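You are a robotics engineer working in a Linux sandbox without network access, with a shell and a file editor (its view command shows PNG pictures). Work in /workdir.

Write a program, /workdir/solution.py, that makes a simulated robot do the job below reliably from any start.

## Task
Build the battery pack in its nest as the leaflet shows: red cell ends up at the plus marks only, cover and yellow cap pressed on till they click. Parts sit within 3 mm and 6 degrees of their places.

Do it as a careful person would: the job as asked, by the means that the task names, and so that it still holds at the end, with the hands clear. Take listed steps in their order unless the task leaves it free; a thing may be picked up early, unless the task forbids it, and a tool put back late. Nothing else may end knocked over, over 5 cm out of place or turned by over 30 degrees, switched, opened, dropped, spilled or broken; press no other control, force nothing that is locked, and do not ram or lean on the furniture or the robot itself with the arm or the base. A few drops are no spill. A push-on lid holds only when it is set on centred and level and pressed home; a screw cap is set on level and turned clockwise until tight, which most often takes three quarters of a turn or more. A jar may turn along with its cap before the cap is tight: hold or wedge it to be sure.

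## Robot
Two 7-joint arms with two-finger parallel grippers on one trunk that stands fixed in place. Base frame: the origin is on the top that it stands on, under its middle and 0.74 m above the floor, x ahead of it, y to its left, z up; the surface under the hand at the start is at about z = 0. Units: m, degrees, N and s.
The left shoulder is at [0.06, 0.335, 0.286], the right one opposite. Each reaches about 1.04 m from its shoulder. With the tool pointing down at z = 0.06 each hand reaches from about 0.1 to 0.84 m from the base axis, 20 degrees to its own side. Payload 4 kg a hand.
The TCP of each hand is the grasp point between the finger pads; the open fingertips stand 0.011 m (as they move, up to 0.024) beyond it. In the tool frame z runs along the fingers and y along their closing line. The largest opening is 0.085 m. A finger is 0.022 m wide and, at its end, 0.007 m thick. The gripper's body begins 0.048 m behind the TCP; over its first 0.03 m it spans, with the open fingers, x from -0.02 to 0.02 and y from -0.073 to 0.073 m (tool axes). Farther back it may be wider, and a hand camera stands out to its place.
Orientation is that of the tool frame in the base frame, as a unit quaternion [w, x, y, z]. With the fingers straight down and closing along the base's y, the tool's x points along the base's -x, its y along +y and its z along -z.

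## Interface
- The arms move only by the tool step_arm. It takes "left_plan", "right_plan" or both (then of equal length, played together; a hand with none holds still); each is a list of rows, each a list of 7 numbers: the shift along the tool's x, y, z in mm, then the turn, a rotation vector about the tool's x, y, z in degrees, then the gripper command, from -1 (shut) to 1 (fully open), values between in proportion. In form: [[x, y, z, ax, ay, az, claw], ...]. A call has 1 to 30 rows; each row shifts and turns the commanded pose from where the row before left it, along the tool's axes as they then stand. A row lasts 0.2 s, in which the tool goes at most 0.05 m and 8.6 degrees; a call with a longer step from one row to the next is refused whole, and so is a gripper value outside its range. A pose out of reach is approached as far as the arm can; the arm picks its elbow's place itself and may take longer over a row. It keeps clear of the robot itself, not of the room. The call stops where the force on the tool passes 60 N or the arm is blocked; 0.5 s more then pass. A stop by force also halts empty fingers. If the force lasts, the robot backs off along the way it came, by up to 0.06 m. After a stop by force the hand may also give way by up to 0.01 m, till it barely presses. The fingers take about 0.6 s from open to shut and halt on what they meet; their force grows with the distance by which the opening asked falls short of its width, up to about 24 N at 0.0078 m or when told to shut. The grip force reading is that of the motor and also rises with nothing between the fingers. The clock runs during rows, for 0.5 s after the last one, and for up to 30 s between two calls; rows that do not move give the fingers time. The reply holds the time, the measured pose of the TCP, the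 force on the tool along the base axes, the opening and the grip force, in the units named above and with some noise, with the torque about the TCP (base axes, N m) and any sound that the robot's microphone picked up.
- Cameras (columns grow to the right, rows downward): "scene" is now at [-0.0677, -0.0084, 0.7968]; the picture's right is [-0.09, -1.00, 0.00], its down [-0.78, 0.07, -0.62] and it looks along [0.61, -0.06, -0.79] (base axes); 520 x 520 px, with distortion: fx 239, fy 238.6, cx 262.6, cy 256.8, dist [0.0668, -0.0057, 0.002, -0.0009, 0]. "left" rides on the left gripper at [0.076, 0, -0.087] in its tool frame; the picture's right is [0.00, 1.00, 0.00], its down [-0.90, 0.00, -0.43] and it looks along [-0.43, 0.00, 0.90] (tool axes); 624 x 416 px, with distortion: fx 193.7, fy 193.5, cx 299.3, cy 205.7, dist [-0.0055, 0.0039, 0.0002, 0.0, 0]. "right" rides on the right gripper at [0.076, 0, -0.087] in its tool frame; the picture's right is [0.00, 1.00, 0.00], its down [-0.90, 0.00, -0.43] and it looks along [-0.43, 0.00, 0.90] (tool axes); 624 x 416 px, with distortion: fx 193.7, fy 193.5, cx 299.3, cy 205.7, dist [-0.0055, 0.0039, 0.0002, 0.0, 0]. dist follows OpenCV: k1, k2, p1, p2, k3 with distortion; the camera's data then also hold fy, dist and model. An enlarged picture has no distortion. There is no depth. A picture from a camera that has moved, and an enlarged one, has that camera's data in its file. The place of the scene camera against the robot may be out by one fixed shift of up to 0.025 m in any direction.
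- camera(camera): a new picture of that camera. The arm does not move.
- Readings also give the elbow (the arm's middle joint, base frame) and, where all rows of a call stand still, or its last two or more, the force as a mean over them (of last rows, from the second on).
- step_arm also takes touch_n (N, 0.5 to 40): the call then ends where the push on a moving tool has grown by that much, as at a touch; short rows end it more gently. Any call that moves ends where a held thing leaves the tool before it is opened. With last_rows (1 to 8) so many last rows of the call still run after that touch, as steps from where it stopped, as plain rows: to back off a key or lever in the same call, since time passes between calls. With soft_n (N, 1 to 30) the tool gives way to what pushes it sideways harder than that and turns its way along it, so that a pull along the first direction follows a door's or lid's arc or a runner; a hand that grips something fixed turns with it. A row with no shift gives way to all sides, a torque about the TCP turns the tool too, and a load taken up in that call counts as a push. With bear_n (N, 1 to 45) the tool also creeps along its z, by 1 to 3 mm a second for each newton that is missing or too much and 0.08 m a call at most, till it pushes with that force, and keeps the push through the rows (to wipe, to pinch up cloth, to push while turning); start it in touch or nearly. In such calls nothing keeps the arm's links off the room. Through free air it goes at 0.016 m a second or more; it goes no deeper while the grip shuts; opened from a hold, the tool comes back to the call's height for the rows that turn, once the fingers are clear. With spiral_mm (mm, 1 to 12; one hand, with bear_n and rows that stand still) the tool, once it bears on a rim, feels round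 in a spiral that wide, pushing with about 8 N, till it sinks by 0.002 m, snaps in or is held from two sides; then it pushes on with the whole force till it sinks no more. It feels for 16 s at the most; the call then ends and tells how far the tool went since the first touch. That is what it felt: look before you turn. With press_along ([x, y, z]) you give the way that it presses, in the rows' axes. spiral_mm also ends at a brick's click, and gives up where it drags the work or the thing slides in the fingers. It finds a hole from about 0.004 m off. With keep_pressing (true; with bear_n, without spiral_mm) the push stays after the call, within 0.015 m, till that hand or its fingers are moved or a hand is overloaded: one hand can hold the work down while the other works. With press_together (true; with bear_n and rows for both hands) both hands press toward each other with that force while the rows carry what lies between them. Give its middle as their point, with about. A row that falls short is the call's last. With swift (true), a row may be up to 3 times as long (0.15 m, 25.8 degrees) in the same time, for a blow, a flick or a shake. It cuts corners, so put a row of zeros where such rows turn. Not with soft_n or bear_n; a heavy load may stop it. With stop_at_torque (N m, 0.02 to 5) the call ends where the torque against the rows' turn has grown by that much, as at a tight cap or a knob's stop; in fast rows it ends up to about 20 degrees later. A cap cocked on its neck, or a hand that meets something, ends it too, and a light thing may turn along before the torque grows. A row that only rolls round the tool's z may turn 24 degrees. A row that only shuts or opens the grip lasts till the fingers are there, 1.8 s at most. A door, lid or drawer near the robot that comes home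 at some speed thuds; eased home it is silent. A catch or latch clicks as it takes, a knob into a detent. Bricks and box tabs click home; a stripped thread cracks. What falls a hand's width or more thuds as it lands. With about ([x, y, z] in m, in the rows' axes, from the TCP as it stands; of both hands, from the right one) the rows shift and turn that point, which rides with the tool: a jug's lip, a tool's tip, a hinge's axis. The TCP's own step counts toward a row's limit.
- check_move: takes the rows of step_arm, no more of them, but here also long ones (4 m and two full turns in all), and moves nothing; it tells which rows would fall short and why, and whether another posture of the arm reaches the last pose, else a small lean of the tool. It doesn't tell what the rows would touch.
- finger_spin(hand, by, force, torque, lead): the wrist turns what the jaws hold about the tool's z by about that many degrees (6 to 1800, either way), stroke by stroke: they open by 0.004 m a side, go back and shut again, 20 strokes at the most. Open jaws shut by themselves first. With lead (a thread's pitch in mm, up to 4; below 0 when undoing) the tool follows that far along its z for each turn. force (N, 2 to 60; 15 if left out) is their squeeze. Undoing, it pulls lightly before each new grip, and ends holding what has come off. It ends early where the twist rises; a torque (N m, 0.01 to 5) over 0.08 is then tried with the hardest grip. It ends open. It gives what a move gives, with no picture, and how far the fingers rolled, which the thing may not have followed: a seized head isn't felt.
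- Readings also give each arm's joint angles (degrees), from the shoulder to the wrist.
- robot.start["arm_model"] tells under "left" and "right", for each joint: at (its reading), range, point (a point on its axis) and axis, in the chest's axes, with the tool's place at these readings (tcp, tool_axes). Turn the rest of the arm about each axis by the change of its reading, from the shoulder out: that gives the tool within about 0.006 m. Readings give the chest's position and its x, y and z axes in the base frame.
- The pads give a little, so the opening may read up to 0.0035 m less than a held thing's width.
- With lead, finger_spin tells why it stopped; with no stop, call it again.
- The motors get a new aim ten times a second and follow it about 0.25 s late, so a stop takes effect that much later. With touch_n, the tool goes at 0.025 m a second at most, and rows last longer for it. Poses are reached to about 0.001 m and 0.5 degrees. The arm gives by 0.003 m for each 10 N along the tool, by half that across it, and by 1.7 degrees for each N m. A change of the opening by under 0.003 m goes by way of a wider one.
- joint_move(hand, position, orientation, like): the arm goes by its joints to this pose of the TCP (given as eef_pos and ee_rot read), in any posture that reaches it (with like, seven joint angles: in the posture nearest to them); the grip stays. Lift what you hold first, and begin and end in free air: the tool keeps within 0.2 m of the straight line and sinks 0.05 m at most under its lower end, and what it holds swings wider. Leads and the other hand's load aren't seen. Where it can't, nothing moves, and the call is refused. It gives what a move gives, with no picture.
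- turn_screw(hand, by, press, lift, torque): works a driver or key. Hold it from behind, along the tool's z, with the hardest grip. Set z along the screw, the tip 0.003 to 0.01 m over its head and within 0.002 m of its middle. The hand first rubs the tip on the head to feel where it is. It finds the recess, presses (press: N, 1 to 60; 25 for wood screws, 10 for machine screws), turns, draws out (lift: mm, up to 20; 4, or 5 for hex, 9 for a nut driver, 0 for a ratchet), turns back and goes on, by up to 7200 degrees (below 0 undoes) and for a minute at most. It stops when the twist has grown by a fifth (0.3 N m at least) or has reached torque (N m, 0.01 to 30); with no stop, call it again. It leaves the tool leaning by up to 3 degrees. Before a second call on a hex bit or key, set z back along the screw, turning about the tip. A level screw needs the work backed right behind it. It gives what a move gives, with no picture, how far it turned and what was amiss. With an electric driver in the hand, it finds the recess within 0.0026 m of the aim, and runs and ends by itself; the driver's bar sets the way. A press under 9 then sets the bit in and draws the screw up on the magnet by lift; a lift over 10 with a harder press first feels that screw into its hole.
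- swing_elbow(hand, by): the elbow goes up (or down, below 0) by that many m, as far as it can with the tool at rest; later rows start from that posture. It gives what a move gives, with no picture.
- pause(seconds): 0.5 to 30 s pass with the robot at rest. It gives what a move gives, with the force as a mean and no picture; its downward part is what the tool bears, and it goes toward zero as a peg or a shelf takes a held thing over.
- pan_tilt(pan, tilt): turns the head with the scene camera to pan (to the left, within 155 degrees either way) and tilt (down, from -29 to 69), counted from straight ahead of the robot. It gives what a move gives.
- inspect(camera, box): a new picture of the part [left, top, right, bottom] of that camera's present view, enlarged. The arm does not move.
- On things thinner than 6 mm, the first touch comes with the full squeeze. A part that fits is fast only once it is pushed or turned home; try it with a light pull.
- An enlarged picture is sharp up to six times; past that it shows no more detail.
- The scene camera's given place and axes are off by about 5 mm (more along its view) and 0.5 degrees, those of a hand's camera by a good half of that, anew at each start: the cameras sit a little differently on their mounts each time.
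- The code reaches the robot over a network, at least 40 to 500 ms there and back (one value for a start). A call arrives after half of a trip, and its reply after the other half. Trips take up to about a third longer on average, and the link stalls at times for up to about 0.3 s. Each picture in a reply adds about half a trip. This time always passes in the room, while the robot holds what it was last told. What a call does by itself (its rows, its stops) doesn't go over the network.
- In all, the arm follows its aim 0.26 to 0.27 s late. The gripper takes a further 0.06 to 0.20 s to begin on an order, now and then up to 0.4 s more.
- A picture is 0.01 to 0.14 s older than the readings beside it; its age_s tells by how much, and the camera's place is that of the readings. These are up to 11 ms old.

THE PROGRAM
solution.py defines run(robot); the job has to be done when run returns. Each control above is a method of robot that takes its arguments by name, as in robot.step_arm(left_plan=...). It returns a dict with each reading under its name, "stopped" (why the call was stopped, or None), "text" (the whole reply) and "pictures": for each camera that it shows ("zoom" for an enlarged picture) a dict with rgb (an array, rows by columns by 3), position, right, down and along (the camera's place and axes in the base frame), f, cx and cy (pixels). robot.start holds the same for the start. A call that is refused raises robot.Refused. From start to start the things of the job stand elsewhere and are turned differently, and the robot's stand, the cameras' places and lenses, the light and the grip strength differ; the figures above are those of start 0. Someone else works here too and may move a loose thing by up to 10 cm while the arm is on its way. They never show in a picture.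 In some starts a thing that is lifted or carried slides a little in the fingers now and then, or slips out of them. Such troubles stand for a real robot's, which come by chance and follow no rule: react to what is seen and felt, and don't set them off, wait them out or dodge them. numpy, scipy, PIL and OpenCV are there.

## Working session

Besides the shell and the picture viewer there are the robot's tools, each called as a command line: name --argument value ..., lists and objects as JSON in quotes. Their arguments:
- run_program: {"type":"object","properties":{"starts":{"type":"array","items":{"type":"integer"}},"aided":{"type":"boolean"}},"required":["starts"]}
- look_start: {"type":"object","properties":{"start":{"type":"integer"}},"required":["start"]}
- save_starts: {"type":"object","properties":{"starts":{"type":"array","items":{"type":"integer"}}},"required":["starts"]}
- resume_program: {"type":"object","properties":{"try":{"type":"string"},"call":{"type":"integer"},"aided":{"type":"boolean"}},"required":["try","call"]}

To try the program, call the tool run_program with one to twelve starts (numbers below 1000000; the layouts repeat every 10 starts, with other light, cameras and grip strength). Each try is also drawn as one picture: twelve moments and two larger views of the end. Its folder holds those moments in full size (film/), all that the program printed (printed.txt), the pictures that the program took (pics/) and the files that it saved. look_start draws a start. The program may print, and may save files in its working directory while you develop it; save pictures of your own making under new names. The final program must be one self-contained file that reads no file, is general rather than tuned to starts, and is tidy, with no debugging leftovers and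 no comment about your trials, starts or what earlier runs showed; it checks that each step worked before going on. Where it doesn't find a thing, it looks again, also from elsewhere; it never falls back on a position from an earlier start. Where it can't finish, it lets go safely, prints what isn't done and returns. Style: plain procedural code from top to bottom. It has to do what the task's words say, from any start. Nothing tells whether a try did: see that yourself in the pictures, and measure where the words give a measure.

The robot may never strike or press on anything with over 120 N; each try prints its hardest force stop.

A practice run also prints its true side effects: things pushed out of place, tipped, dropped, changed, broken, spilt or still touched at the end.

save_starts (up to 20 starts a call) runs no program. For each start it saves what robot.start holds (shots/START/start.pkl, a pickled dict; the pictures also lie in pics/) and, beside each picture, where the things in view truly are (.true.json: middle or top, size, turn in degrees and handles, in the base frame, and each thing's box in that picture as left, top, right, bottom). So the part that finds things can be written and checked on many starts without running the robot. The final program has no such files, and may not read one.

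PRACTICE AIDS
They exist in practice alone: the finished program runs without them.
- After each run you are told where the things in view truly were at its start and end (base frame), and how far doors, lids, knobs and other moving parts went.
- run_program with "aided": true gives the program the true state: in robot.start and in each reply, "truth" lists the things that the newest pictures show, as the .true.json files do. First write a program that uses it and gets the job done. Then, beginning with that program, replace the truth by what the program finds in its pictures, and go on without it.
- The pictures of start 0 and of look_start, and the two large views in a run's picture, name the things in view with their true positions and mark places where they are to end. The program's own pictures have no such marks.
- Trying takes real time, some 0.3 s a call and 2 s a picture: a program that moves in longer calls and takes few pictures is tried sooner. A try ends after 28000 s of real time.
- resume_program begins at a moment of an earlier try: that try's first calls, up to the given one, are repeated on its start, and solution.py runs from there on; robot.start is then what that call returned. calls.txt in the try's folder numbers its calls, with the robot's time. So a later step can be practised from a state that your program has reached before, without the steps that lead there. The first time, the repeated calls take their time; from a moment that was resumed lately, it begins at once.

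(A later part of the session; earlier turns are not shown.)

```bash
cd /workdir && cat src/vision.py
```

```text
# ---------------------------------------------------------------- shapes (mm)
# A part's own axes: x along its length toward the BUTTON end, z up from its foot.

def box(length, width, z0, z1, x=0.0, y=0.0, bevel=0.0):
    corners = {(x + a * (length / 2 - c), y + b * (width / 2 - d), z)
               for a in (-1, 1) for b in (-1, 1) for c, d in ((bevel, 0), (0, bevel)) for z in (z0, z1)}
    return np.array(sorted(corners), float)


def disc(diameter, z0, z1, x=0.0, y=0.0, n=20):
    angles = np.arange(n) * 2 * np.pi / n
    return np.array([(x + diameter / 2 * np.cos(a), y + diameter / 2 * np.sin(a), z)
                     for a in angles for z in sorted({z0, z1})])


def patch(length, width, z, x=0.0, y=0.0, nx=5, ny=3):
    return np.array([(x + a * length, y + b * width, z)
                     for a in np.linspace(-0.5, 0.5, nx) for b in np.linspace(-0.5, 0.5, ny)])


def border(length, width, *heights):
    """Spots along a rectangle. Given at two heights, a spot counts if it agrees at either."""
    steps = np.linspace(-0.42, 0.42, 4)
    return np.array([[p for s in (-0.5, 0.5) for t in steps
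                      for p in ((t * length, s * width, z), (s * length, t * width, z))] for z in heights])


def dots(places, z):
    return np.array([(x, y, z) for x, y in places], float)


def faces(points):
    """The planes that bound a convex solid; None for a flat shape."""
    return np.unique(ConvexHull(points).equations.round(6), axis=0) if np.ptp(points, axis=0).min() > 0 else None


def placed(points, pose):
    return points @ pose[1].T + pose[0]


def level(x, y, z, yaw):
    return np.array([x, y, z], float), turn('z', yaw)


def joined(a, b):
    return a[0] + a[1] @ b[0], a[1] @ b[1]


def inverse(pose):
    return -pose[1].T @ pose[0], pose[1].T


def pivot(kind, pose):
    """A frame fixed to the thing, at its middle and with the axes of the base."""
    return UP * MODELS[kind]['size'][2] / 2, pose[1].T


def surround(kind, pose, margin=0):
    length, width, height = MODELS[kind]['size']
    return placed(box(length + 2 * margin, width + 2 * margin, 0, height), pose)


def apart(kind, a, b):
    """How far the thing's corners lie from each other at these two poses; of a round thing, its ends."""
    points = surround(kind, ORIGIN) * (1 if MODELS[kind]['period'] else UP)
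    return np.linalg.norm(placed(points, a) - placed(points, b), axis=1).max()


def tilt_of(R):
    return np.degrees(np.arccos(np.clip(R[2, 2], -1, 1)))


def yaw_of(R):
    return np.degrees(np.arctan2(R[1, 0], R[0, 0]))


def wrap(degrees, period=360.0):
    return (degrees + period / 2) % period - period / 2


ORIGIN = level(0, 0, 0, 0)
AXES = np.vstack([np.eye(3), -np.eye(3)])
RESTS = np.array([turn('x', angle) for angle in (0, 90, 180, 270)] + [turn('y', 90), turn('y', 270)])
COLUMNS = [-43.0, -21.5, 0.0, 21.5, 43.0]
SOCKETS = [(x, y) for x in COLUMNS for y in (12.5, -12.5)]
RACK_HOLES = [(x, y) for y in (23.0, -23.0) for x in (84.0, 42.0, 0.0, -42.0, -84.0)]
NEST_PIECES = [box(175, 115, 0, 8.4), box(12.3, 47.5, 0, 12.8, 74.7), box(127, 69, 0, 19)]
RACK_PIECES = [box(242, 97, 0, 5.5), box(213, 93, 0, 25)]
TRAY_FLOOR = 4.0
TABS = [-43.0, -10.75, 32.25]
BETWEEN = [(x + 10.75, 0) for x in COLUMNS[:4]]


def cell_model(end):
    top = [('red', disc(12, 65, 65, n=10))] if end == 'red' else [('neutral', disc(11, 65, 65, n=10))]
    return dict(size=(18, 18, 65), period=0, colour='green',
                spots=top + [('neutral', disc(3, 65, 65, n=4)), ('not blue', disc(16, 65, 65, n=10)),
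                             ('green', disc(6, 30, 42, n=4)), ('not ' + top[0][0], disc(17.4, 65, 65, n=10))],
                edges=[('green', disc(18.3, 1.0, 64.6, n=28)),
                       ('red', disc(16.4, 65, 65)) if end == 'red' else ('not green', disc(14.8, 65.1, 65.1))])


def plate_model(length):
    return dict(size=(length, 45, 16), period=180, colour='copper',
                spots=[('copper', border(length - 4, 41, 1)), ('copper', patch(length - 8, 20, 1)),
                       ('not copper', border(length + 5, 50, 0))]
                + [('not copper', patch(0, 36, 0, side * (length / 2 + 3), nx=1)) for side in (-1, 1)],
                edges=[('warm', box(length, 45, 0, 1, bevel=1.7)), (None, box(2, 13, 1, 16))])


# For each kind of thing: its size, after how many degrees it looks the same, its main colour, the colours
# that show at spots on and around it, and convex pieces with the tone that sets off their outlines.
MODELS = {
    'nest': dict(size=(175, 115, 18), period=360, colour=None,
                 spots=[('reddish', patch(7, 40, 12.5, 74.7)),
                        ('red', dots([(x + a, -46 + b) for x in COLUMNS[::2] for a in (-5, 5) for b in (-5, 5)], 8.4)),
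                        ('not red', dots([(x + a, -46 + b) for x in COLUMNS[1::2] for a in (-5, 5) for b in (-5, 5)], 8.4)),
                        ('neutral', border(168, 110, 8)), ('blue', border(190, 130, 0))],
                 edges=[('red' if k % 2 == 0 else 'light', box(17.9, 17.9, 8.4, 8.4, x, -46)) for k, x in enumerate(COLUMNS)]
                 + [('not red' if k % 2 == 0 else 'dark', box(12.07, 2.66, 8.4, 8.4, x, -46)) for k, x in enumerate(COLUMNS)]
                 + [('not red', box(2.66, 12.07, 8.4, 8.4, x, -46)) for x in COLUMNS[::2]]
                 + [('warm', box(126.4, 68.8, 8.4, 18.3)), ('red', box(12.3, 47.5, 8.4, 12.8, 74.7, bevel=1))]),
    'rack': dict(size=(240, 96, 25), period=180, colour=None,
                 spots=[('green', np.array([dots(RACK_HOLES, z) for z in (30, 48)])),
                        ('not blue', border(230, 86, 6)), ('neutral', patch(126, 0, 25, nx=4, ny=1)),
                        ('blue', border(254, 112, 0, 25))],
                 edges=[('green', disc(18, 26, 70.5, x, y, 12)) for x, y in RACK_HOLES]),
    'shell': dict(size=(113, 56, 24), period=180, colour='sooty',
                  spots=[('charcoal', dots([(x, y) for x, _ in BETWEEN for y in (-22, 0, 22)], 24)), ('pit', dots(SOCKETS, 24)),
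                         ('not charcoal', border(121, 64, 0, 22))],
                  edges=[('black', box(112.8, 56, 0, 17.5)), ('black', box(107, 49.8, 17.5, 24))]
                  + [('hole', disc(19.1, 23, 23, x, y)) for x, y in SOCKETS]),
    'plus cell': cell_model('red'),
    'minus cell': cell_model('grey'),
    'frame': dict(size=(108, 50, 16), period=360, colour='grey',
                  spots=[('grey', dots(BETWEEN + [(x, 0) for x in COLUMNS], 12)), ('not blue', border(105, 47, 14)),
                         ('not grey', dots(SOCKETS, 12)), ('not grey', border(116, 58, 0, 16)),
                         ('reddish', patch(6, 48, 14, 50, nx=4, ny=13)[:, None])],
                  edges=[('warm', box(108, 50.4, 0, 15.1)), ('red', box(1.8, 47.5, 12.9, 12.9, 52.85))]
                  + [('hole', disc(16.5, 11.1, 11.1, x, y)) for x, y in SOCKETS]),
    'narrow plate': plate_model(17),
    'wide plate': plate_model(38.8),
    'board': dict(size=(104, 49, 22), period=360, colour='green',
                  spots=[('green', border(99, 44, 1.6)), ('white', patch(11, 26, 22, -26)),
                         ('not green', border(111, 56, 0))],
                  edges=[('green', box(104, 48.6, 0, 1.6)),
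                         ('pale', np.vstack([box(16, 32, 1.6, 20, -26, bevel=1.5), box(13, 29, 22, 22, -26, bevel=1)]))]
                  + [('red', box(7, 3.2, 1.7, 1.7, x, y)) for x in TABS for y in (-9.3, 9.3)]),
    'spring': dict(size=(10.4, 10.4, 12), period=0, colour='steel',
                   spots=[('steel', disc(8.5, 5, 11, n=8)), ('not steel', border(19, 19, 0, 12))],
                   edges=[('steel', disc(10.6, 0.9, 10.8))]),
    'button': dict(size=(16, 36, 18), period=180, colour='red',
                   spots=[('red', patch(11, 21, 17, nx=3, ny=5)), ('red', patch(8, 22, 3, nx=3, ny=3)),
                          ('not red', border(23, 42, 0, 17))],
                   edges=[('red', np.vstack([box(16, 26, 0, 15), box(12, 22, 17.5, 17.5)])), ('red', box(11.7, 36, 0, 2))]),
    'cover': dict(size=(113, 56, 78), period=360, colour='sooty',
                  spots=[('charcoal', patch(30, 20, 70, 10)), ('charcoal', patch(10, 46, 70, -47, nx=3, ny=5)),
                         ('charcoal', border(110, 50, 70)), ('pit', patch(12, 27, 74, -26, nx=3)),
                         ('pit', patch(12, 22, 70, 43, nx=3)), ('not charcoal', border(123, 66, 0, 70))],
                  edges=[('black', box(113.3, 56, 0, 70)), ('warm', box(113, 55.8, 70, 70)), ('hole', box(19, 35.5, 74.4, 74.4, -26)),
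                         ('hole', box(20, 30, 70.2, 70.2, 43))]),
    'cap': dict(size=(29, 45, 12.3), period=180, colour='yellow',
                spots=[('yellow', border(24, 40, 12)), ('yellow', patch(12, 24, 12)), ('not yellow', border(36, 52, 0, 12)),
                       ('blue', border(50, 66, 0))],
                edges=[('warm', np.vstack([box(28.6, 44.6, 0, 11.3), box(26.6, 42.6, 12.3, 12.3)]))]),
}


# ---------------------------------------------------------------- pictures

TABLE_COLOUR = np.array([0.335, 0.565, 0.83])   # the blue top, with white at one


def ramp(value, low, high):
    return np.clip((value - low) / (high - low), 0, 1)


def balanced(rgb, hand):
    """The picture with the camera's cast and exposure taken out by way of the table's colour. Channels that are
    clipped all count as equally bright."""
    pixels = rgb[::4, ::4].reshape(-1, 3).astype(float)
    table = pixels[(pixels[:, 2] > 1.5 * pixels[:, 0]) & (pixels[:, 2] > 1.15 * pixels[:, 1]) & (pixels[:, 2] > 60)]
    if len(table) > 0.03 * len(pixels):
        table = table[table[:, 2] >= np.median(table[:, 2])]
        gains[hand] = TABLE_COLOUR / np.median(table, axis=0)
    gain = gains.get(hand, np.full(3, 1 / 220))
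    image = rgb * (gain + ramp(rgb.astype(float), 225, 254) * (gain.max() - gain))
    return cv2.GaussianBlur(image.astype(np.float32), (0, 0), 0.8)


def speck(view):
    """Where the picture is without hue and full of fine detail, as on a coil of steel."""
    scale = view['f'] / view['eye'][2]
    detail = np.hypot(*np.gradient(tone(view, 'shade')))
    soft = cv2.GaussianBlur(view['image'], (0, 0), scale)
    busy = ramp(cv2.GaussianBlur(np.minimum(detail, 0.05), (0, 0), 0.7 * scale), 0.008, 0.032)
    dull = ramp(np.ptp(soft, axis=2) / (soft.max(axis=2) + 0.03), 0.55, 0.35)
    return cv2.erode((busy * dull).astype(np.float32), cv2.getStructuringElement(cv2.MORPH_ELLIPSE, (5, 5)))


def colour(view, name):
    """How surely each pixel has this colour, from 0 to 1."""
    if name.startswith('not '):
        return 1 - colour(view, name[4:])
    if name not in view['colours']:
        r, g, b = cv2.split(view['image'])
        top = np.maximum(np.maximum(r, g), b) + 0.03
        dull = ramp((top - 0.03 - np.minimum(np.minimum(r, g), b)) / top, 0.42, 0.25)
        view['colours'][name] = {
            'blue': lambda: ramp((b - r) / top, 0.25, 0.42) * ramp((b - g) / top, 0.0, 0.15),
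            'green': lambda: ramp((g - np.maximum(r, b)) / top, 0.05, 0.2),
            'red': lambda: ramp((r - g) / top, 0.3, 0.55) * ramp((g - b) / top, 0.22, 0.12),
            'reddish': lambda: ramp((r - g) / top, 0.0, 0.3),
            'copper': lambda: ramp((r - g) / top, 0.18, 0.33) * ramp((g - b) / top, 0.06, 0.14),
            'yellow': lambda: ramp((g - b) / top, 0.18, 0.34) * ramp((r - g) / top, -0.16, -0.06) * ramp(g, 0.3, 0.45),
            'neutral': lambda: dull,
            'charcoal': lambda: dull * ramp(r, 0.06, 0.11) * ramp(r, 0.55, 0.42),
            'sooty': lambda: ramp(top, 0.56, 0.42) * ramp((b - r) / top, 0.5, 0.38) * ramp(np.maximum(r, g) - b, 0.1, 0.05),
            'pit': lambda: ramp(r, 0.16, 0.1) * ramp(top, 0.33, 0.23),
            'grey': lambda: dull * ramp(top, 0.3, 0.42) * ramp(r, 0.95, 0.8),
            'steel': lambda: speck(view),
            'white': lambda: dull * ramp(r, 0.55, 0.75),
        }[name]()
    return view['colours'][name]


def tone(view, name):
    """A plain mix of the colour channels, in which edges keep their true place."""
    if name.startswith('not '):
        return -tone(view, name[4:])
    if name == 'steel':
        return colour(view, name)
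    if name == 'shade':
        return 0.5 * np.log(view['image'].mean(axis=2) + 0.08)
    mix = {'light': (0.33, 0.33, 0.33), 'dark': (-0.33, -0.33, -0.33), 'black': (0.7, 0, -1.4), 'hole': (-0.6, -0.4, 0), 'pale': (1, 0, 0), 'red': (1, -1, 0),
           'green': (-0.3, 1, -0.7), 'warm': (1, 0, -1), 'cool': (-3, 0, 3.2)}[name]
    return view['image'] @ np.float32(mix)


def project(view, points):
    local = (points - view['eye']) @ view['axes']
    return view['centre'] + view['f'] * local[..., :2] / np.maximum(local[..., 2:], 1.0)


def sample(image, pixels, outside):
    flat = pixels.reshape(-1, 2).T
    values = ndimage.map_coordinates(image, flat[::-1], order=1, cval=outside)
    return values.reshape(pixels.shape[:-1])


def entry(eye, points, planes, margin):
    """Which part of the way from the eye to each point lies before a convex solid; 1 if it is not in the way."""
    start = planes[:, :3] @ eye + planes[:, 3] + margin
    slope = (points - eye) @ planes[:, :3].T
    cross = -start / np.where(abs(slope) < 1e-9, 1e-9, slope)
    enter = np.where(slope < 0, cross, 0).max(axis=1)
    leave = np.where(slope >= 0, cross, 1).min(axis=1)
    return np.where(enter < np.minimum(leave, 1), enter, 1)


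def hidden(eye, points, planes, margin=0.4):
    return entry(eye, points, planes, margin) < 1


def finger_solids(width):
    tip, half = tip_length(width), width / 2
    return [box(span, depth, tip - z0, tip - z1, y=side * (half + depth / 2 - 0.6))
            for side in (-1, 1) for span, depth, z0, z1 in ((24, 9.5, 39, -1), (26, 16, 50, 7), (42, 36, 90, 36))]


def mark_fingers(view, width):
    """Note what the hand's own fingers hide."""
    solids = [placed(solid, view['tool']) for solid in finger_solids(width)]
    covered = np.zeros(view['image'].shape[:2], np.uint8)
    for solid in solids:
        cv2.fillConvexPoly(covered, cv2.convexHull(project(view, solid).astype(np.int32)), 1)
    return dict(view, fingers=[faces(solid) for solid in solids], covered=covered > 0)


def read_off(image, pixels, outside):
    """The image's values at the nearest pixels."""
    u, v = np.moveaxis(np.clip(pixels + 1.5, 0, np.array(image.shape[::-1]) + 1).astype(int), -1, 0)
    return np.pad(image, 1, constant_values=outside)[v, u]


def likeness(view, spots, places, turns):
    """How well the colours agree with a thing at each of these places and turns, from 0 to 1."""
    total = np.ones(len(places))
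    for name, points in spots:
        pixels = project(view, points @ turns.transpose(0, 2, 1)[:, None] + places[:, None, None])
        total *= 0.03 + 0.97 * read_off(np.where(view['covered'], 0.6, colour(view, name)), pixels, 0.3).max(axis=1).mean(axis=1)
    return total


def search(view, kind, floor, centre, radius, avoid=()):
< truncated lines 298-306 >
...:2])) if model['period'] else 0
    ticks = np.arange(-int(radius / step), int(radius / step) + 1) * step
    places = np.stack(np.meshgrid(ticks, ticks), -1).reshape(-1, 2) + centre[:2]
    name, points = model['spots'][0]
    points = points.reshape(-1, 3)
    near = int(2 * np.hypot(*points[:, :2].T).min() * view['f'] / (view['eye'][2] - floor - points[0, 2])) + 5
    pixels = project(view, np.c_[places, np.full(len(places), floor + points[0, 2])])
    keep = sample(cv2.dilate(colour(view, name), np.ones((near, near), np.uint8)), pixels, 0) > 0.4
    for other in avoid:
        keep &= np.hypot(*(places - other[:2]).T) > 0.7 * min(model['size'][:2])
    if not keep.any():
        return None, 0.0
    yaws = np.arange(0, model['period'], swing) if swing else [0.0]
    poses = np.vstack([np.c_[places[keep], np.full(keep.sum(), yaw)] for yaw in yaws])
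    scores = np.concatenate([rated(poses[k:k + 5000]) for k in range(0, len(poses), 5000)])
    nudges = np.array([(a, b, c) for a in (-1, 0, 1) for b in (-1, 0, 1) for c in (-1, 0, 1)]) * [step, step, swing]
    for scale, count in ((0.5, 60), (0.25, 30), (0.12, 12), (0.06, 6)):
        poses = np.unique((poses[np.argsort(-scores)[:count], None] + nudges * scale).reshape(-1, 3), axis=0)
        scores = rated(poses)
    best = poses[scores.argmax()]
    alike = (scores > 0.98 * scores.max()) & (abs(poses - best) <= [step, step, swing]).all(axis=1)
    x, y, yaw = poses[alike].mean(axis=0)
    return level(x, y, floor, yaw), scores.max()


def scale_at(view, kind, pose):
    """Pixels to the mm at the thing."""
    return view['f'] / np.linalg.norm(view['eye'] - pose[0] - pose[1] @ UP * MODELS[kind]['size'][2] / 2)


def outline(view, kind, pose):
    """The visible outlines of the thing's pieces: for each its tone, points in the thing's axes and
    their outward directions in the picture."""
    pieces = [(name, points, faces(points)) for name, points in MODELS[kind]['edges']]
    eye = (view['eye'] - pose[0]) @ pose[1]
    lines = []
    for name, points, own in pieces:
        pixels = project(view, placed(points, pose))
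        hull = cv2.convexHull(pixels.astype(np.float32), returnPoints=False)[:, 0]
        marks, normals, run = [], [], 3.0
        for a, b in zip(hull, np.roll(hull, -1)):
            dx, dy = pixels[b] - pixels[a]
            length = min(np.hypot(dx, dy), 2000)
            for t in np.arange(run, length, 6) / length:
                marks.append(points[a] + t * (points[b] - points[a]))
                normals.append(np.array([dy, -dx]) / np.hypot(dx, dy))
            run = (run - length) % 6
        if name is None or not marks or (own is None and eye[2] < points[0, 2]):
            continue
        marks, normals = np.array(marks), np.array(normals)
        at = project(view, placed(marks, pose))
        normals *= np.sign(((at - pixels.mean(axis=0)) * normals).sum(axis=1))[:, None]
        seen = ((at > 4) & (at < np.array(view['image'].shape[1::-1]) - 5)).all(axis=1)
        for other_name, other, planes in pieces:
            if planes is not None and planes is not own and (own is not None or (planes @ np.r_[points.mean(axis=0), 1]).max() > -0.5):
                seen &= ~hidden(eye, marks, planes)
                if other_name == name and own is not None:
                    ring = cv2.convexHull(project(view, placed(other, pose)).astype(np.float32))
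                    seen &= [cv2.pointPolygonTest(ring, tuple(map(float, p)), False) < 0 for p in at + 1.5 * normals]
        for planes in view['fingers']:
            seen &= ~hidden(view['eye'], placed(marks, pose), planes, 0)
        if seen.any():
            lines.append((name, marks[seen], normals[seen]))
    return lines


def learn(view, kind, pose):
    """All edges that this picture shows on the thing, in the form of an outline."""
    solids = [planes for planes in (faces(points) for _, points in MODELS[kind]['edges']) if planes is not None]
    eye = (view['eye'] - pose[0]) @ pose[1]
    free = cv2.erode((~view['covered']).astype(np.uint8), np.ones((5, 5), np.uint8), borderValue=0) > 0
    lines = []
    for name in ('shade', MODELS[kind]['edges'][0][0]):
        image = tone(view, name).astype(np.float32)
        dy, dx = np.gradient(image)
        v, u = np.nonzero(free & (cv2.Canny((dx * 2000).astype(np.int16), (dy * 2000).astype(np.int16), 25, 45, L2gradient=True) > 0))
        normals = -np.c_[dx[v, u], dy[v, u]] / np.hypot(dx[v, u], dy[v, u])[:, None]
        at = np.c_[u, v] + normals * steepest(image, np.c_[u, v], normals, 1)[0][:, None]
        far = eye + 400 * np.c_[(at - view['centre']) / view['f'], np.ones(len(at))] @ view['axes'].T @ pose[1]
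        depth = np.min([entry(eye, far, planes, -0.5) for planes in solids], axis=0)
        on = np.flatnonzero(depth < 1)
        on = on[np.random.default_rng(0).permutation(len(on))[:400]]
        if len(on):
            lines.append((name, eye + depth[on, None] * (far[on] - eye), normals[on]))
    return lines


def steepest(image, at, normals, reach):
    """Where the image falls most steeply along each normal (pixels), and whether that is a clear edge."""
    offsets = np.arange(-reach - 2, reach + 3.0)
    profile = sample(image, at[:, None] + normals[:, None] * offsets[:, None], np.nan)
    drop = np.nan_to_num(profile[:, :-2] - profile[:, 2:]) / 2
    peak = drop[:, 1:-1].argmax(axis=1) + 1
    left, mid, right = (drop[np.arange(len(peak)), peak + k] for k in (-1, 0, 1))
    shift = offsets[peak + 1] + 0.5 * np.clip((left - right) / np.minimum(left - 2 * mid + right, -1e-6), -1, 1)
    return shift, (mid >= left) & (mid >= right) & (mid > 0.008)


def weight(name):
    return 0.3 if name == 'hole' else 1.0


def shifted(pose, change, about=ORIGIN):
    """The pose after a shift (mm) and a turn (degrees) along the axes of about, a frame fixed to the thing."""
    step = np.array(change[:3], float), Rotation.from_rotvec(change[3:], degrees=True).as_matrix()
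    return joined(joined(joined(pose, about), step), inverse(about))


def sweep(views, kind, pose, limits, about=ORIGIN, learnt=None):
    """Try shifts and turns within the limits, ever finer. Returns the pose whose outline meets the most edges."""
    random, limits = np.random.default_rng(0), np.array(limits, float)
    lever = np.repeat([1, np.radians(max(MODELS[kind]['size']) / 2)], 3)
    lines = [(k, name, placed(marks[::2], inverse(about)), normals[::2])
             for k, view in enumerate(views) for name, marks, normals in learnt or outline(view, kind, pose)]
    scales = [scale_at(view, kind, pose) for view in views]
    finest = max(0.7, 1.2 / min(scales))
    cells = np.prod(2 * (limits * lever)[limits > 0] / finest)
    count = int(np.clip(2 * cells, 200, 6000))
    step = finest * max(1, (cells / count) ** (1 / np.count_nonzero(limits)))
    changes = random.uniform(-1, 1, (count, 6)) * limits
    while True:
        turns = Rotation.from_rotvec(changes[:, 3:], degrees=True).as_matrix()
        total, slopes = np.zeros(len(changes)), {}
        for k, name, marks, normals in lines:
            view, width = views[k], step * scales[k]
            if (k, name) not in slopes:
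                slopes[k, name] = np.gradient(cv2.GaussianBlur(tone(view, name), (0, 0), 0.5 * width))
            pixels = project(view, placed(marks @ turns.transpose(0, 2, 1) + changes[:, None, :3], joined(pose, about)))
            u, v = np.moveaxis(np.clip(pixels + 0.5, 0, np.array(view['image'].shape[1::-1]) - 1).astype(int), -1, 0)
            drop = -(slopes[k, name][1][v, u] * normals[:, 0] + slopes[k, name][0][v, u] * normals[:, 1]) * width
            total += weight(name) * np.tanh(np.maximum(drop, 0) / 0.12).sum(axis=1)
        best = changes[np.argsort(-total)[:30]]
        if step <= finest:
            return shifted(pose, best[0], about)
        changes = np.vstack([best, np.repeat(best, 60, axis=0) + random.normal(0, 0.5 * step, (1800, 6)) / lever * (limits > 0)])
        step = max(finest, 0.7 * step)


def edges_near(view, kind, pose, span, learnt=None):
    """For each point of the outline the edge within span (mm) of it. A row holds the point, the edge's
    pixel, its outward direction in mm to the pixel, and a weight that is zero where no edge shows."""
    scale = scale_at(view, kind, pose)
    rows = [np.zeros((0, 8))]
    for name, marks, normals in learnt or outline(view, kind, pose):
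        at = project(view, placed(marks, pose))
        shift, clear = steepest(tone(view, name), at, normals, max(2, int(span * scale)))
        rows.append(np.c_[marks, at + normals * shift[:, None], normals / scale, clear * weight(name)])
    return np.vstack(rows)


def misfit(view, pose, edges):
    """How far (mm) the edges lie from the outline at this pose."""
    return ((project(view, placed(edges[:, :3], pose)) - edges[:, 3:5]) * edges[:, 5:7]).sum(axis=1)


def fit(views, kind, pose, freedom, about=ORIGIN, learnt=None):
    """Lay the thing's outline on the edges in the pictures. freedom: how far it is likely to shift (mm) and
    turn (degrees). Returns the pose and the share of the outline that has an edge."""
    freedom, x = np.array(freedom, float), np.zeros(6)

    def errors_at(x):
        return np.concatenate([misfit(view, shifted(pose, x * freedom, about), rows) for view, rows in zip(views, edges)])

    for span in (1.0, 0.7, 0.5) if learnt else (1.8, 1.3, 1.0):
        edges = [edges_near(view, kind, shifted(pose, x * freedom, about), span, learnt) for view in views]
        weights = np.vstack(edges)[:, 7]
        if np.count_nonzero(weights) < 6:
            return pose, 0.0
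        for _ in range(4):
            errors = errors_at(x)
            slopes = np.array([errors_at(x + d) - errors for d in np.eye(6) * 1e-3]) * 1e3
            weighted = slopes * weights / (1 + (errors * 4 / span) ** 2)
            x -= np.linalg.solve(weighted @ slopes.T + 0.1 * np.eye(6), weighted @ errors + 0.1 * x)
    tolerance = max(0.5, 1.2 / scale_at(views[0], kind, pose))
    return shifted(pose, x * freedom, about), np.mean((abs(errors_at(x)) < tolerance) & (weights > 0))


def locate(view, kind, floor, centre, radius, avoid=()):
    """Find a thing that stands on a level floor. Returns its pose and how sure that is, from 0 to 1."""
    pose, score = search(view, kind, floor, centre, radius, avoid)
    if score < 0.2:
        return None, 0.0
    limits = np.array([6, 6, 0, 0, 0, 6 if MODELS[kind]['period'] else 0])
    pose, share = fit([view], kind, sweep([view], kind, pose, limits), limits)
    return pose, score * share


def contrast(view, patches, points, width):
    """For each set of points: how well their convex outline parts the patches from the rest of the picture,
    and the share of that outline that the picture shows."""
    pixels = project(view, points)
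    corners = np.take_along_axis(pixels, (pixels @ disc(2, 0, 0, n=16)[:, :2].T).argmax(axis=1)[..., None], axis=1)
    sides = np.roll(corners, -1, axis=1) - corners
    lengths = np.linalg.norm(sides, axis=2, keepdims=True) + 1e-6
    outward = (sides[..., ::-1] * [width, -width] / lengths)[:, :, None]
    at = corners[:, :, None] + sides[:, :, None] * np.array([[0.12], [0.37], [0.63], [0.88]])
    soft = cv2.GaussianBlur(patches, (0, 0), 0.5 * width)
    shown = read_off(~view['covered'], at + outward, False) * lengths / lengths.sum(axis=1, keepdims=True) / 4
    return ((read_off(soft, at - outward, 0) - read_off(soft, at + outward, 0)) * shown).sum(axis=(1, 2)), shown.sum(axis=(1, 2))


def hunt(views, patches, kind, centre, reach):
    """Poses within reach (x, y) of the centre, on any side and at any height, at which the thing's main piece fills a patch
    of its colour in the pictures. Returns them with their scores, the best first."""
    random, count = np.random.default_rng(0), 60000
    piece = MODELS[kind]['edges'][0][1]
    middle = piece.mean(axis=0)
    rays = [(np.argwhere(patch > 0.25)[:, ::-1] - view['centre']) / view['f'] for view, patch in zip(views, patches)]
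    eyes = np.repeat([view['eye'] for view in views], [len(part) for part in rays], axis=0)
    rays = np.vstack([np.c_[part, np.ones(len(part))] @ view['axes'].T for view, part in zip(views, rays)])
    if not len(rays):
        return []
    picks = random.integers(len(rays), size=count)
    turns = Rotation.from_rotvec(random.uniform(0, 2 * np.pi, (count, 1)) * UP).as_matrix() @ random.choice(RESTS, count)
    heights = (turns[:, 2] @ (middle - piece).T).max(axis=1) + random.uniform(-60, 90, count).clip(0)
    places = eyes[picks] + rays[picks] * ((heights - eyes[picks, 2]) / rays[picks, 2])[:, None]
    near = np.flatnonzero((abs(places - centre)[:, :2] < reach).all(axis=1))[:15000]
    if not len(near):
        return []
    places, turns = places[None, near], turns[None, near]
    lever = np.linalg.norm(piece - middle, axis=1).max()
    for width, keep in zip(np.geomspace(0.15 * lever + 1, 1, 9), (240, 180, 130, 90, 60, 40, 30, 24, 24)):
        points = ((piece - middle) @ turns.swapaxes(-1, -2) + places[:, :, None]).reshape(-1, len(piece), 3)
        steps, shown = np.sum([contrast(view, patch, points, max(width * view['f'] / (view['eye'] - centre)[2], 1.5))
                               for view, patch in zip(views, patches)], axis=0)
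        foot = points[..., 2].min(axis=1)
        scores = (steps / np.maximum(shown, 1) - np.maximum(-0.02 * foot, 0.0006 * foot)).reshape(places.shape[:2])
        chains = np.argsort(-scores.max(axis=0))[:keep]
        best = scores.argmax(axis=0)[chains], chains
        found = list(zip(places[best], turns[best], scores[best]))
        nudges = random.normal(0, 0.6 * width, (30, len(chains), 6)) * random.uniform(0, 1.5, (30, 1, 1))
        nudges[0] = 0
        places = places[best] + nudges[..., :3]
        turns = Rotation.from_rotvec(nudges[..., 3:].reshape(-1, 3) * 1.5 / lever).as_matrix().reshape(30, -1, 3, 3) @ turns[best]
    return [((place - R @ middle, R), score) for place, R, score in found]


def flips(kind, pose):
    """The poses in which the thing's main piece fills the same room as in this one."""
    about = MODELS[kind]['edges'][0][1].mean(axis=0), np.eye(3)
    return [pose] + [shifted(pose, 180 * change, about) for change in np.eye(6)[3:6 if MODELS[kind]['period'] == 360 else 4]]


def top_likeness(views, kind, pose):
    """How well the colours on the thing's top agree in the pictures that show it; neutral if none does."""
    spots = [(name, points) for name, points in MODELS[kind]['spots'] if not name.startswith(('not', 'blue'))]
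    top = placed(UP * MODELS[kind]['size'][2], pose)
    facing = np.array([(view['eye'] - top) @ pose[1][:, 2] / np.linalg.norm(view['eye'] - top) for view in views]).clip(0)
    scores = [likeness(view, spots, pose[0][None], pose[1][None])[0] for view in views]
    neutral = 0.85 if kind == 'button' else 0.15    # the button is as red below as above
    return (facing @ scores + 0.02 * neutral) / (facing.sum() + 0.02)
```

```bash
cd /workdir && sed -n 1,370p src/main.py
```

```text
# ---------------------------------------------------------------- looking

def mounted(view, correction):
    """The view with its camera put where the correction of the mount says."""
    axes = view['given axes']
    return dict(view, eye=view['tool'][0] + axes @ (lens[view['hand']]['place'] + correction[:3]),
                axes=axes @ Rotation.from_rotvec(correction[3:], degrees=True).as_matrix())


def look(robot, hand, points=None):
    """An enlarged picture from a hand's camera that holds these points, or else a wide one."""
    p, R = tcp(hand)
    camera = lens[hand]
    width, height = camera['size']
    if points is None:
        middle, half = camera['centre'] + [0, -0.42 * camera['f']], 0.64 * camera['f']
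    else:
        axes = R @ camera['axes']
        pixels = project(dict(camera, eye=p + axes @ camera['place'], axes=axes), points).clip(0, camera['size'])
        middle = (pixels.min(axis=0) + pixels.max(axis=0)) / 2
        half = max(np.ptp(pixels[:, 0]) / 3, np.ptp(pixels[:, 1]) / 2, 35)
    half = np.array([1.5, 1]) * min(half, height / 2, width / 3)
    middle = np.clip(middle, half, camera['size'] - half)
    picture = robot.inspect(camera=hand, box=[int(round(v)) for v in (*(middle - half), *(middle + half))])['pictures']['zoom']
    view = {'hand': hand, 'tool': (p, R), 'given axes': np.array([picture[k] for k in ('right', 'down', 'along')]).T,
            'f': picture['f'], 'centre': np.array([picture['cx'], picture['cy']]),
            'image': balanced(picture['rgb'], hand), 'colours': {}}
    return mark_fingers(mounted(view, mount[hand]), opening(hand))


def make_room(robot, hand, y):
    """Take the other hand well away from the nest and from the place where this one will work."""
    other = HANDS[hand == 'left']
    aside = max(SIDE[other] * pack['nest'][0][1] + 400, SIDE[other] * y + 320)
    if SIDE[other] * aim[other][0][1] < aside - 30 or aim[other][0][2] < 280:
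        travel(robot, other, np.array([400.0, SIDE[other] * aside, 300.0]), upright(180), 300)


def nearer_hand(y):
    return 'left' if y > 0 else 'right'


def look_from(robot, hand, place, yaw=180, points=None):
    make_room(robot, hand, place[1])
    travel(robot, hand, np.array(place, float), upright(yaw), place[2], 85, slack=60)
    return look(robot, hand, points)


def survey(robot, again=False):
    """Wide pictures of the whole table; asked again, it takes them from other places."""
    x, ys, z = (450, (70, 300, 530), 280) if again else (420, (190, 440), 330)
    return [look_from(robot, hand, [x, y * SIDE[hand], z]) for hand in HANDS for y in ys]


def map_table(views):
    """Note the bare places on the table with the room around each, and the stand of the leaflet."""
    grid = np.moveaxis(np.mgrid[200:700:4, -700:700:4, 0:1], 0, -1)[:, :, 0].astype(float)
    white, blue = (np.max([read_off(colour(view, name) * ~view['covered'], project(view, grid), 0) for view in views], axis=0) > 0.5
                   for name in ('white', 'blue'))
    places = np.dstack([grid[..., :2], 4 * ndimage.distance_transform_edt(blue)])[::11, ::11].reshape(-1, 3)
    bench['spare'] = places[(places[:, 2] > 40) & (places[:, 0] > 380)]
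    low, high = grid[blue].min(axis=0), grid[blue].max(axis=0)
    bench['table'] = (low + high) / 2, (high - low)[:2] / 2 - [0, 60]
    labels = ndimage.label(white)[0]
    sheet = grid[labels == np.bincount(labels[:15].ravel(), white[:15].ravel()).argmax()]
    right, left = (sheet[(sheet @ [1, side / 2, 0]).argmax()] for side in (-1, 1))
    ahead = np.cross(left - right, UP) / np.linalg.norm(left - right)
    bench['leaflet'] = np.array([corner - back * ahead + z * UP for corner in (left, right)
                                for back, z in ((0, 0), (140, 270), (190, 270), (190, 0))])


def middle_of(kind, pose):
    return placed(pivot(kind, pose)[0], pose)


def others_like(name):
    """The middles of the other things that could be taken for this one."""
    family = kinds[name].split()[-1]
    return [middle_of(kinds[other], pose) for other, pose in {**where, **built}.items()
            if other != name and kinds[other].endswith(family)]


def patches_of(view, name, ruled_out=()):
    """Where the picture has the thing's main colour; it counts for less where something else is known to be."""
    hue, trust = MODELS[kinds[name]]['colour'], np.ones(view['covered'].shape, np.float32)
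    twins = [placed(MODELS[kinds[other]]['edges'][0][1], pose) for other, pose in {**where, **built}.items()
             if other != name and MODELS[kinds[other]]['colour'] == hue]
    for value, solids in ((0.75, obstacles(name)), (0.3, twins), (0, [bench['leaflet'], *ruled_out])):
        for solid in solids:
            cv2.fillConvexPoly(trust, cv2.convexHull(project(view, solid).astype(np.int32)), value)
    return colour(view, hue) * trust * ~view['covered']


def pose_in(views, name, guess):
    """The thing's whole pose, with height and tilt, from close pictures of several sides, and how well it fits."""
    kind = kinds[name]

    def refined(pose):
        about = pivot(kind, pose)
        pose, share = fit(views, kind, sweep(views, kind, pose, [3] * 6, about), [3] * 6, about)
        share *= all(np.linalg.norm(middle_of(kind, pose) - other) > 10 for other in others_like(name))
        return share * (0.3 + top_likeness(views, kind, pose)), pose, share

    starts = []
    for pose, _ in hunt(views, [patches_of(view, name) for view in views], kind, middle_of(kind, guess), 70):
        if len(starts) < 3 and all(apart(kind, flip, start) > 5 for start in starts for flip in flips(kind, pose)):
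            starts.append(pose)
    starts.append(sweep(views, kind, guess, (9, 9, 10, 10, 10, 8), pivot(kind, guess)))
    results = [refined(guess)] + [refined(flip) for start in starts for flip in flips(kind, start)]
    results += [refined(flip) for flip in flips(kind, max(results, key=lambda result: result[2])[1])]
    _, pose, share = max(results, key=lambda result: result[0])
    if share and tilt_of(pose[1]) < (15 if kind == 'spring' else 3):
        x, y, z = middle_of(kind, pose) - pivot(kind, pose)[0]
        floor = min((0, TRAY_FLOOR, z), key=lambda floor: abs(floor - z) or 2.5)
        return fit(views, kind, level(x, y, floor, yaw_of(pose[1])), (3, 3, 0, 0, 0, 3))
    if tilt_of(pose[1]) > 30 and not MODELS[kind]['period']:
        pose = shifted(pose, [0, 0, 0, 0, 0, np.degrees(np.arctan2(pose[1][2, 1], pose[1][2, 0]))])
    return pose, share


def measure(robot, name, guess):
    """Look at the thing from four sides. Returns its pose and how well that fits."""
    kind = kinds[name]
    x, y, _ = middle_of(kind, guess)
    hand = nearer_hand(y)
    place = np.array([max(x, 310), y, max(surround(kind, guess)[:, 2].max() + 60, sky() + 30)])
    yaw, twist = heading(hand, (place, DOWN))
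    points = np.vstack([surround(kind, guess) + 30 * axis for axis in AXES])
    return pose_in([look_from(robot, hand, place, yaw - twist + swing, points) for swing in (-130, -43, 43, 130)], name, guess)


def guesses(robot, name):
    """Poses at which the thing may be: around its last place, over the whole table, and once more as seen from elsewhere."""
    kind, (x, y, _), ruled_out = kinds[name], where[name][0], []
    for stage, (tries, least) in enumerate(((1, 0.5), (3, 0.25), (2, 0.15))):
        views = survey(robot, stage > 1) if stage else [look_from(robot, nearer_hand(y), [max(x - 70, 330), y, 230])]
        for _ in range(tries):
            finds = hunt(views, [patches_of(view, name, ruled_out) for view in views], kind, *bench['table'])
            if not finds or finds[0][1] < least:
                break
            yield finds[0][0]
            ruled_out.append(surround(kind, finds[0][0], 4))


def find_again(robot, name, hints):
    """Measure the thing at the hints and then at other likely poses, till it is found."""
    for guess in chain(hints, guesses(robot, name)):
        pose, share = measure(robot, name, guess)
        if share > 0.8 * GOOD_FIT.get(kinds[name], 0.6):
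            where[name] = pose
            return
    raise Trouble('the %s is not to be found' % name)


def calibrate(robot, nest):
    """Fit the nest's pose and the mounts of both hand cameras to pictures of the nest's marks."""
    shots = []
    for hand in HANDS:
        make_room(robot, hand, nest[0][1])
        for swing, back, aside, height in ((0, 60, 90, 190), (90, 10, 0, 105), (0, 20, -70, 105), (-90, 40, 0, 105)):
            R = upright(180 + swing * SIDE[hand])
            travel(robot, hand, nest[0] + [0, aside * SIDE[hand], height] - back * R[:, 0], R, height, 85)
            view = look(robot, hand, surround('nest', nest, -5))
            pose, _ = search(view, 'nest', 0, nest[0], 12)
            if pose is not None:
                pose, share = fit([view], 'nest', sweep([view], 'nest', pose, (4, 4, 4, 0, 0, 2)), (5, 5, 4, 0.5, 0.5, 3))
                edges = edges_near(view, 'nest', pose, 0.8)
                if share > 0.5:
                    shots.append((view, edges[edges[:, 7] > 0]))
        if sum(view['hand'] == hand for view, _ in shots) < 3:
            raise Trouble("the nest's marks could not be measured")
    spread = np.tile([4, 4, 4, 0.4, 0.4, 0.4], 2)

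    def errors(x):
        pose = level(x[0], x[1], 0, x[2])
        corrections = dict(zip(HANDS, x[3:].reshape(2, 6)))
        return np.concatenate([misfit(mounted(view, corrections[view['hand']]), pose, edges) for view, edges in shots]
                              + [0.5 * x[3:] / spread])

    x = least_squares(errors, np.r_[nest[0][:2], yaw_of(nest[1]), np.zeros(12)]).x
    x = least_squares(errors, x, loss='soft_l1', f_scale=0.2).x
    mount.update(zip(HANDS, x[3:].reshape(2, 6)))
    return level(x[0], x[1], 0, x[2])


# ---------------------------------------------------------------- gripping

# Ways to hold each kind, the best first: the axis along which the fingers close, the width there,
# the grip's place along the part's length and the height of the fingertips over its foot.
GRIPS = {
    'shell': [('y', width, x, z) for width, z in ((55.8, 13), (50, 20.3)) for x in (0, 14, -14, 28, -28)],
    'plus cell': [('x', 18, 0, 50)],
    'minus cell': [('x', 18, 0, 52)],
    'frame': [('y', 50, x, z) for z in (4, 10) for x in (0, 14, -14, 28, -28)],
    'narrow plate': [('x', 2, 0, 6)],
    'wide plate': [('x', 2, 0, 6)],
    'board': [('y', 32, -26, z) for z in (7, 13)],
    'spring': [('y', 10.4, 4, 3.5)],
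    'button': [('y', 26, 0, 6)],
    'cover': [('y', 56, x, z) for z in (42, 56) for x in (0, 15, -15)],
    'cap': [(axis, width, 0, z) for z in (3, 7) for axis, width in (('y', 44.6), ('x', 28.6))],
}


PRESS_AT = {'cover': (10, 0, 70), 'cap': (0, 0, 12.3)}      # where a part that clicks is pressed
GOOD_FIT = {'shell': 0.45, 'frame': 0.4, 'spring': 0.35, 'cover': 0.45}


def obstacles(but):
    """The corners of the nest, of the rack and of the parts."""
    return bench['fixed'] + [surround(kinds[name], pose) for name, pose in {**where, **built}.items() if name != but]


def walls_around(name, table):
    """The planes that bound all else, solid by solid, with the table's top at this height."""
    solids = [faces(np.vstack([corners, corners * [1, 1, 0]])) for corners in obstacles(name) + [bench['leaflet']]]
    return np.array([np.resize(planes, (20, 4)) for planes in solids + [[0, 0, 1, -table]]])


def gap(points, pose, walls):
    """The least gap between these points of a body at this pose and the walls."""
    return (walls[..., :3] @ placed(points, pose).T + walls[..., 3:]).max(axis=1).min()


def gripper(width):
    """Points on the fingers, the camera and the wrist, in the tool's axes."""
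    half, tip = width / 2, tip_length(width)
    profile = [(11, half, 0), (11, half + 8, 0), (13, half + 14, 9), (13, half + 16, 33), (18, half + 32, 43),
               (20, half + 34, 60), (20, 0, 60), (20, max(half + 34, 60), 80), (38, 72, 100), (38, 20, 100)]
    profile += [(45, 45, h) for h in range(130, 380, 40)]
    return np.array([(a * x, b * y, tip - h) for x, y, h in profile for a in (-1, -0.5, 0, 0.5, 1) for b in (-1, 1)]
                    + [(x, y, z) for x in (50, 75, 100) for y in (-25, 0, 25) for z in (-72, -110)], float)


def bulk(kind):
    """Points that fill the thing."""
    return np.mgrid[-0.5:0.5:4j, -0.5:0.5:4j, 0:1:4j].reshape(3, -1).T * MODELS[kind]['size']


def alike(kind, pose, like):
    """The poses in which the thing looks the same as in this one; those of a round thing line up with like."""
    period = MODELS[kind]['period']
    first = 0 if period else yaw_of(like[1]) - yaw_of(pose[1])
    return [shifted(pose, [0, 0, 0, 0, 0, first + angle]) for angle in range(0, 360, period or 45)]


def ways_to_set(kind, pose, goal):
    """Each way to take a thing that stands upright, or nearly, and set it at the goal, with its cost."""
    ends = [goal] if kind == 'spring' else alike(kind, goal, goal)[::1 if MODELS[kind]['period'] else 4]
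    poses = alike(kind, pose, goal)
    for rank, (axis, width, x, z) in enumerate(GRIPS[kind]):
        for yaw, lean, hand in product((0, 180) if axis == 'y' else (90, 270), (0, 15, -15, 30, -30), HANDS):
            R = upright(yaw) @ turn('y', lean)
            tips = np.array([x, 0, z + 11 * abs(R[2, 0])]) + (11 * R[:, 2] * [1, 1, 0] if width > 20 else 0)
            grip = tips - tip_length(width) * R[:, 2], R
            end = min(ends, key=lambda end: strain(hand, joined(end, grip)))
            cost = rank + 0.5 * abs(lean) + strain(hand, joined(end, grip))
            for pose in poses:
                yield cost, dict(hand=hand, pose=pose, grip=grip, width=width, end=end, rest=None)


def turns_left(kind, top):
    """How many times a thing that has this axis up must still be set down on another side."""
    return {1: 0, 0: 1 + (abs(np.cross(top, UP)) @ MODELS[kind]['size'] > 79), -1: 2}[top[2]]


def ways_to_turn(kind, pose):
    """Each way to take a toppled thing and set it down on another side, or on the same one elsewhere, with its cost."""
    size, is_round = np.array(MODELS[kind]['size']), not MODELS[kind]['period']
    up = AXES[(AXES @ pose[1][2]).argmax()]
    for ahead, lean, sign, hand in product(AXES[AXES @ up == 0], (0, 35, 45, 55), (1, -1), HANDS):
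        closing, top = sign * np.cross(up, ahead), ahead if lean else up
        width, height, length = abs(closing) @ size, abs(up) @ size, abs(ahead) @ size
        if width > 79 or (is_round and lean and ahead[1]):
            continue
        cos, sin = np.cos(np.radians(lean)), np.sin(np.radians(lean))
        along, rest = -cos * up - sin * ahead, np.array([np.cross(closing, top), closing, top])
        reach = max(length - 20, min(2 + 11 * cos, length - 7.5)) - length / 2
        for shift in [reach] if lean else [0] if length < 40 else [0, 0.3 * length, -0.3 * length]:
            tips = UP * size[2] / 2 + up * (max(height - 20, 2 + 11 * sin) - height / 2) + ahead * shift
            grip = tips - tip_length(width) * along, np.c_[np.cross(closing, along), closing, along]
            p, R = joined(pose, grip)
            grip[0][:] += pose[1][2] * max(0, 2 + below_tcp(R, width + 10) - p[2])
            yield 60 * turns_left(kind, top) + abs(shift) / 4 * (not lean), dict(hand=hand, pose=pose, grip=grip, width=width, rest=rest)


def rated_grips(ways, failed=()):
    """The ways to take the thing, each with two openings of the fingers and with the cost of reaching it."""
    for cost, plan in ways:
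        hand, tool = plan['hand'], joined(plan['pose'], plan['grip'])
        again = sum('held' not in old and old['hand'] == hand and np.linalg.norm(old['tool'][0] - tool[0]) < 8
                    and angle_between(old['tool'][1], tool[1]) < 12 for old in failed)
        cost += strain(hand, tool) + 18 * (hand != nearer_hand(plan['pose'][0][1])) + 40 * again
        for play in (10, 6):
            yield cost + 10 - play, dict(plan, tool=tool, open=min(plan['width'] + play, 85))


def crowding(plan, walls):
    """A cost that grows steeply where the open hand comes near something."""
    return 30 * max(0, 3 - gap(gripper(plan['open']), plan['tool'], walls))


def spare_place(name, plan, rest):
    """The best pose on the bare table for the thing in this grip, resting on the side that rest turns down, from which
    it can be taken on. Returns it with its cost."""
    kind, hand, options = kinds[name], plan['hand'], []
    need, turns = max(MODELS[kind]['size']) / 2 + 45, turns_left(kind, rest[2])
    for yaw in range(0, 360, 45):
        R = turn('z', yaw) @ rest
        corners = surround(kind, (np.zeros(3), R))
        foot = np.r_[corners.mean(axis=0)[:2], corners[:, 2].min()]
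        for x, y, room in bench['spare']:
            end = [x, y, 0] - foot, R
            way = np.linalg.norm(end[0] - [where[name][0], pack['nest'][0]], axis=1).sum() + 4 * max(0, -SIDE[hand] * y)
            options.append((strain(hand, joined(end, plan['grip'])) + max(0, need - room) + way / 25, end))
    points = placed(gripper(plan['width'] + 6), plan['grip'])
    things, walls = walls_around(name, -100), walls_around(name, -1)

    def extra(end):
        cost = 3 * max(0, 30 - gap(np.vstack([bulk(kind), points]), end, things))
        if turns:
            cost += cheapest(rated_grips(ways_to_turn(kind, end)), lambda plan: crowding(plan, walls))[1] - 60 * (turns - 1)
        return cost

    return cheapest(options, extra)


def cheapest(options, extra):
    """The option with the least cost, once its extra cost is added, and that cost."""
    best, least = None, np.inf
    for cost, option in sorted(options, key=lambda option: option[0]):
        if cost < least:
            cost += extra(option)
            best, least = (option, cost) if cost < least else (best, least)
    return best, least


def plan_grip(name, goal, failed):
    """The best way to take the thing, unlike the ways that have failed."""
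    kind, pose, walls = kinds[name], where[name], walls_around(name, -1)
    if tilt_of(pose[1]) < 45:
        return cheapest(rated_grips(ways_to_set(kind, pose, goal), failed), lambda plan: crowding(plan, walls))[0]

    def onward(plan):
        lowest = placed(placed(gripper(plan['open']), plan['grip']), (np.zeros(3), plan['rest']))[:, 2].min()
        plan['end'], cost = spare_place(name, plan, plan['rest'])
        return cost + 30 * max(0, 1 + surround(kind, (np.zeros(3), plan['rest']))[:, 2].min() - lowest)

    options = rated_grips(ways_to_turn(kind, pose), failed)
    return cheapest([(cost + crowding(plan, walls), plan) for cost, plan in options], onward)[0]


def sky():
    """The height that clears all on the table."""
    return np.vstack(obstacles(None))[:, 2].max() + 14


def below_tcp(R, width):
    """How far the lowest corner of the fingertips lies under the TCP."""
    return -tip_length(width) * R[2, 2] + 11 * abs(R[2, 0]) + (width / 2 + 7) * abs(R[2, 1])


def approach(robot, name, goal, failed, plan):
    """Bring a hand over the thing and measure it from there. Fills in the plan for taking it."""
    kind, close, measured = kinds[name], False, False
    for _ in range(8):
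        plan.update(plan_grip(name, goal, failed))
        hand, pose, (p, R) = plan['hand'], plan['pose'], plan['tool']
```

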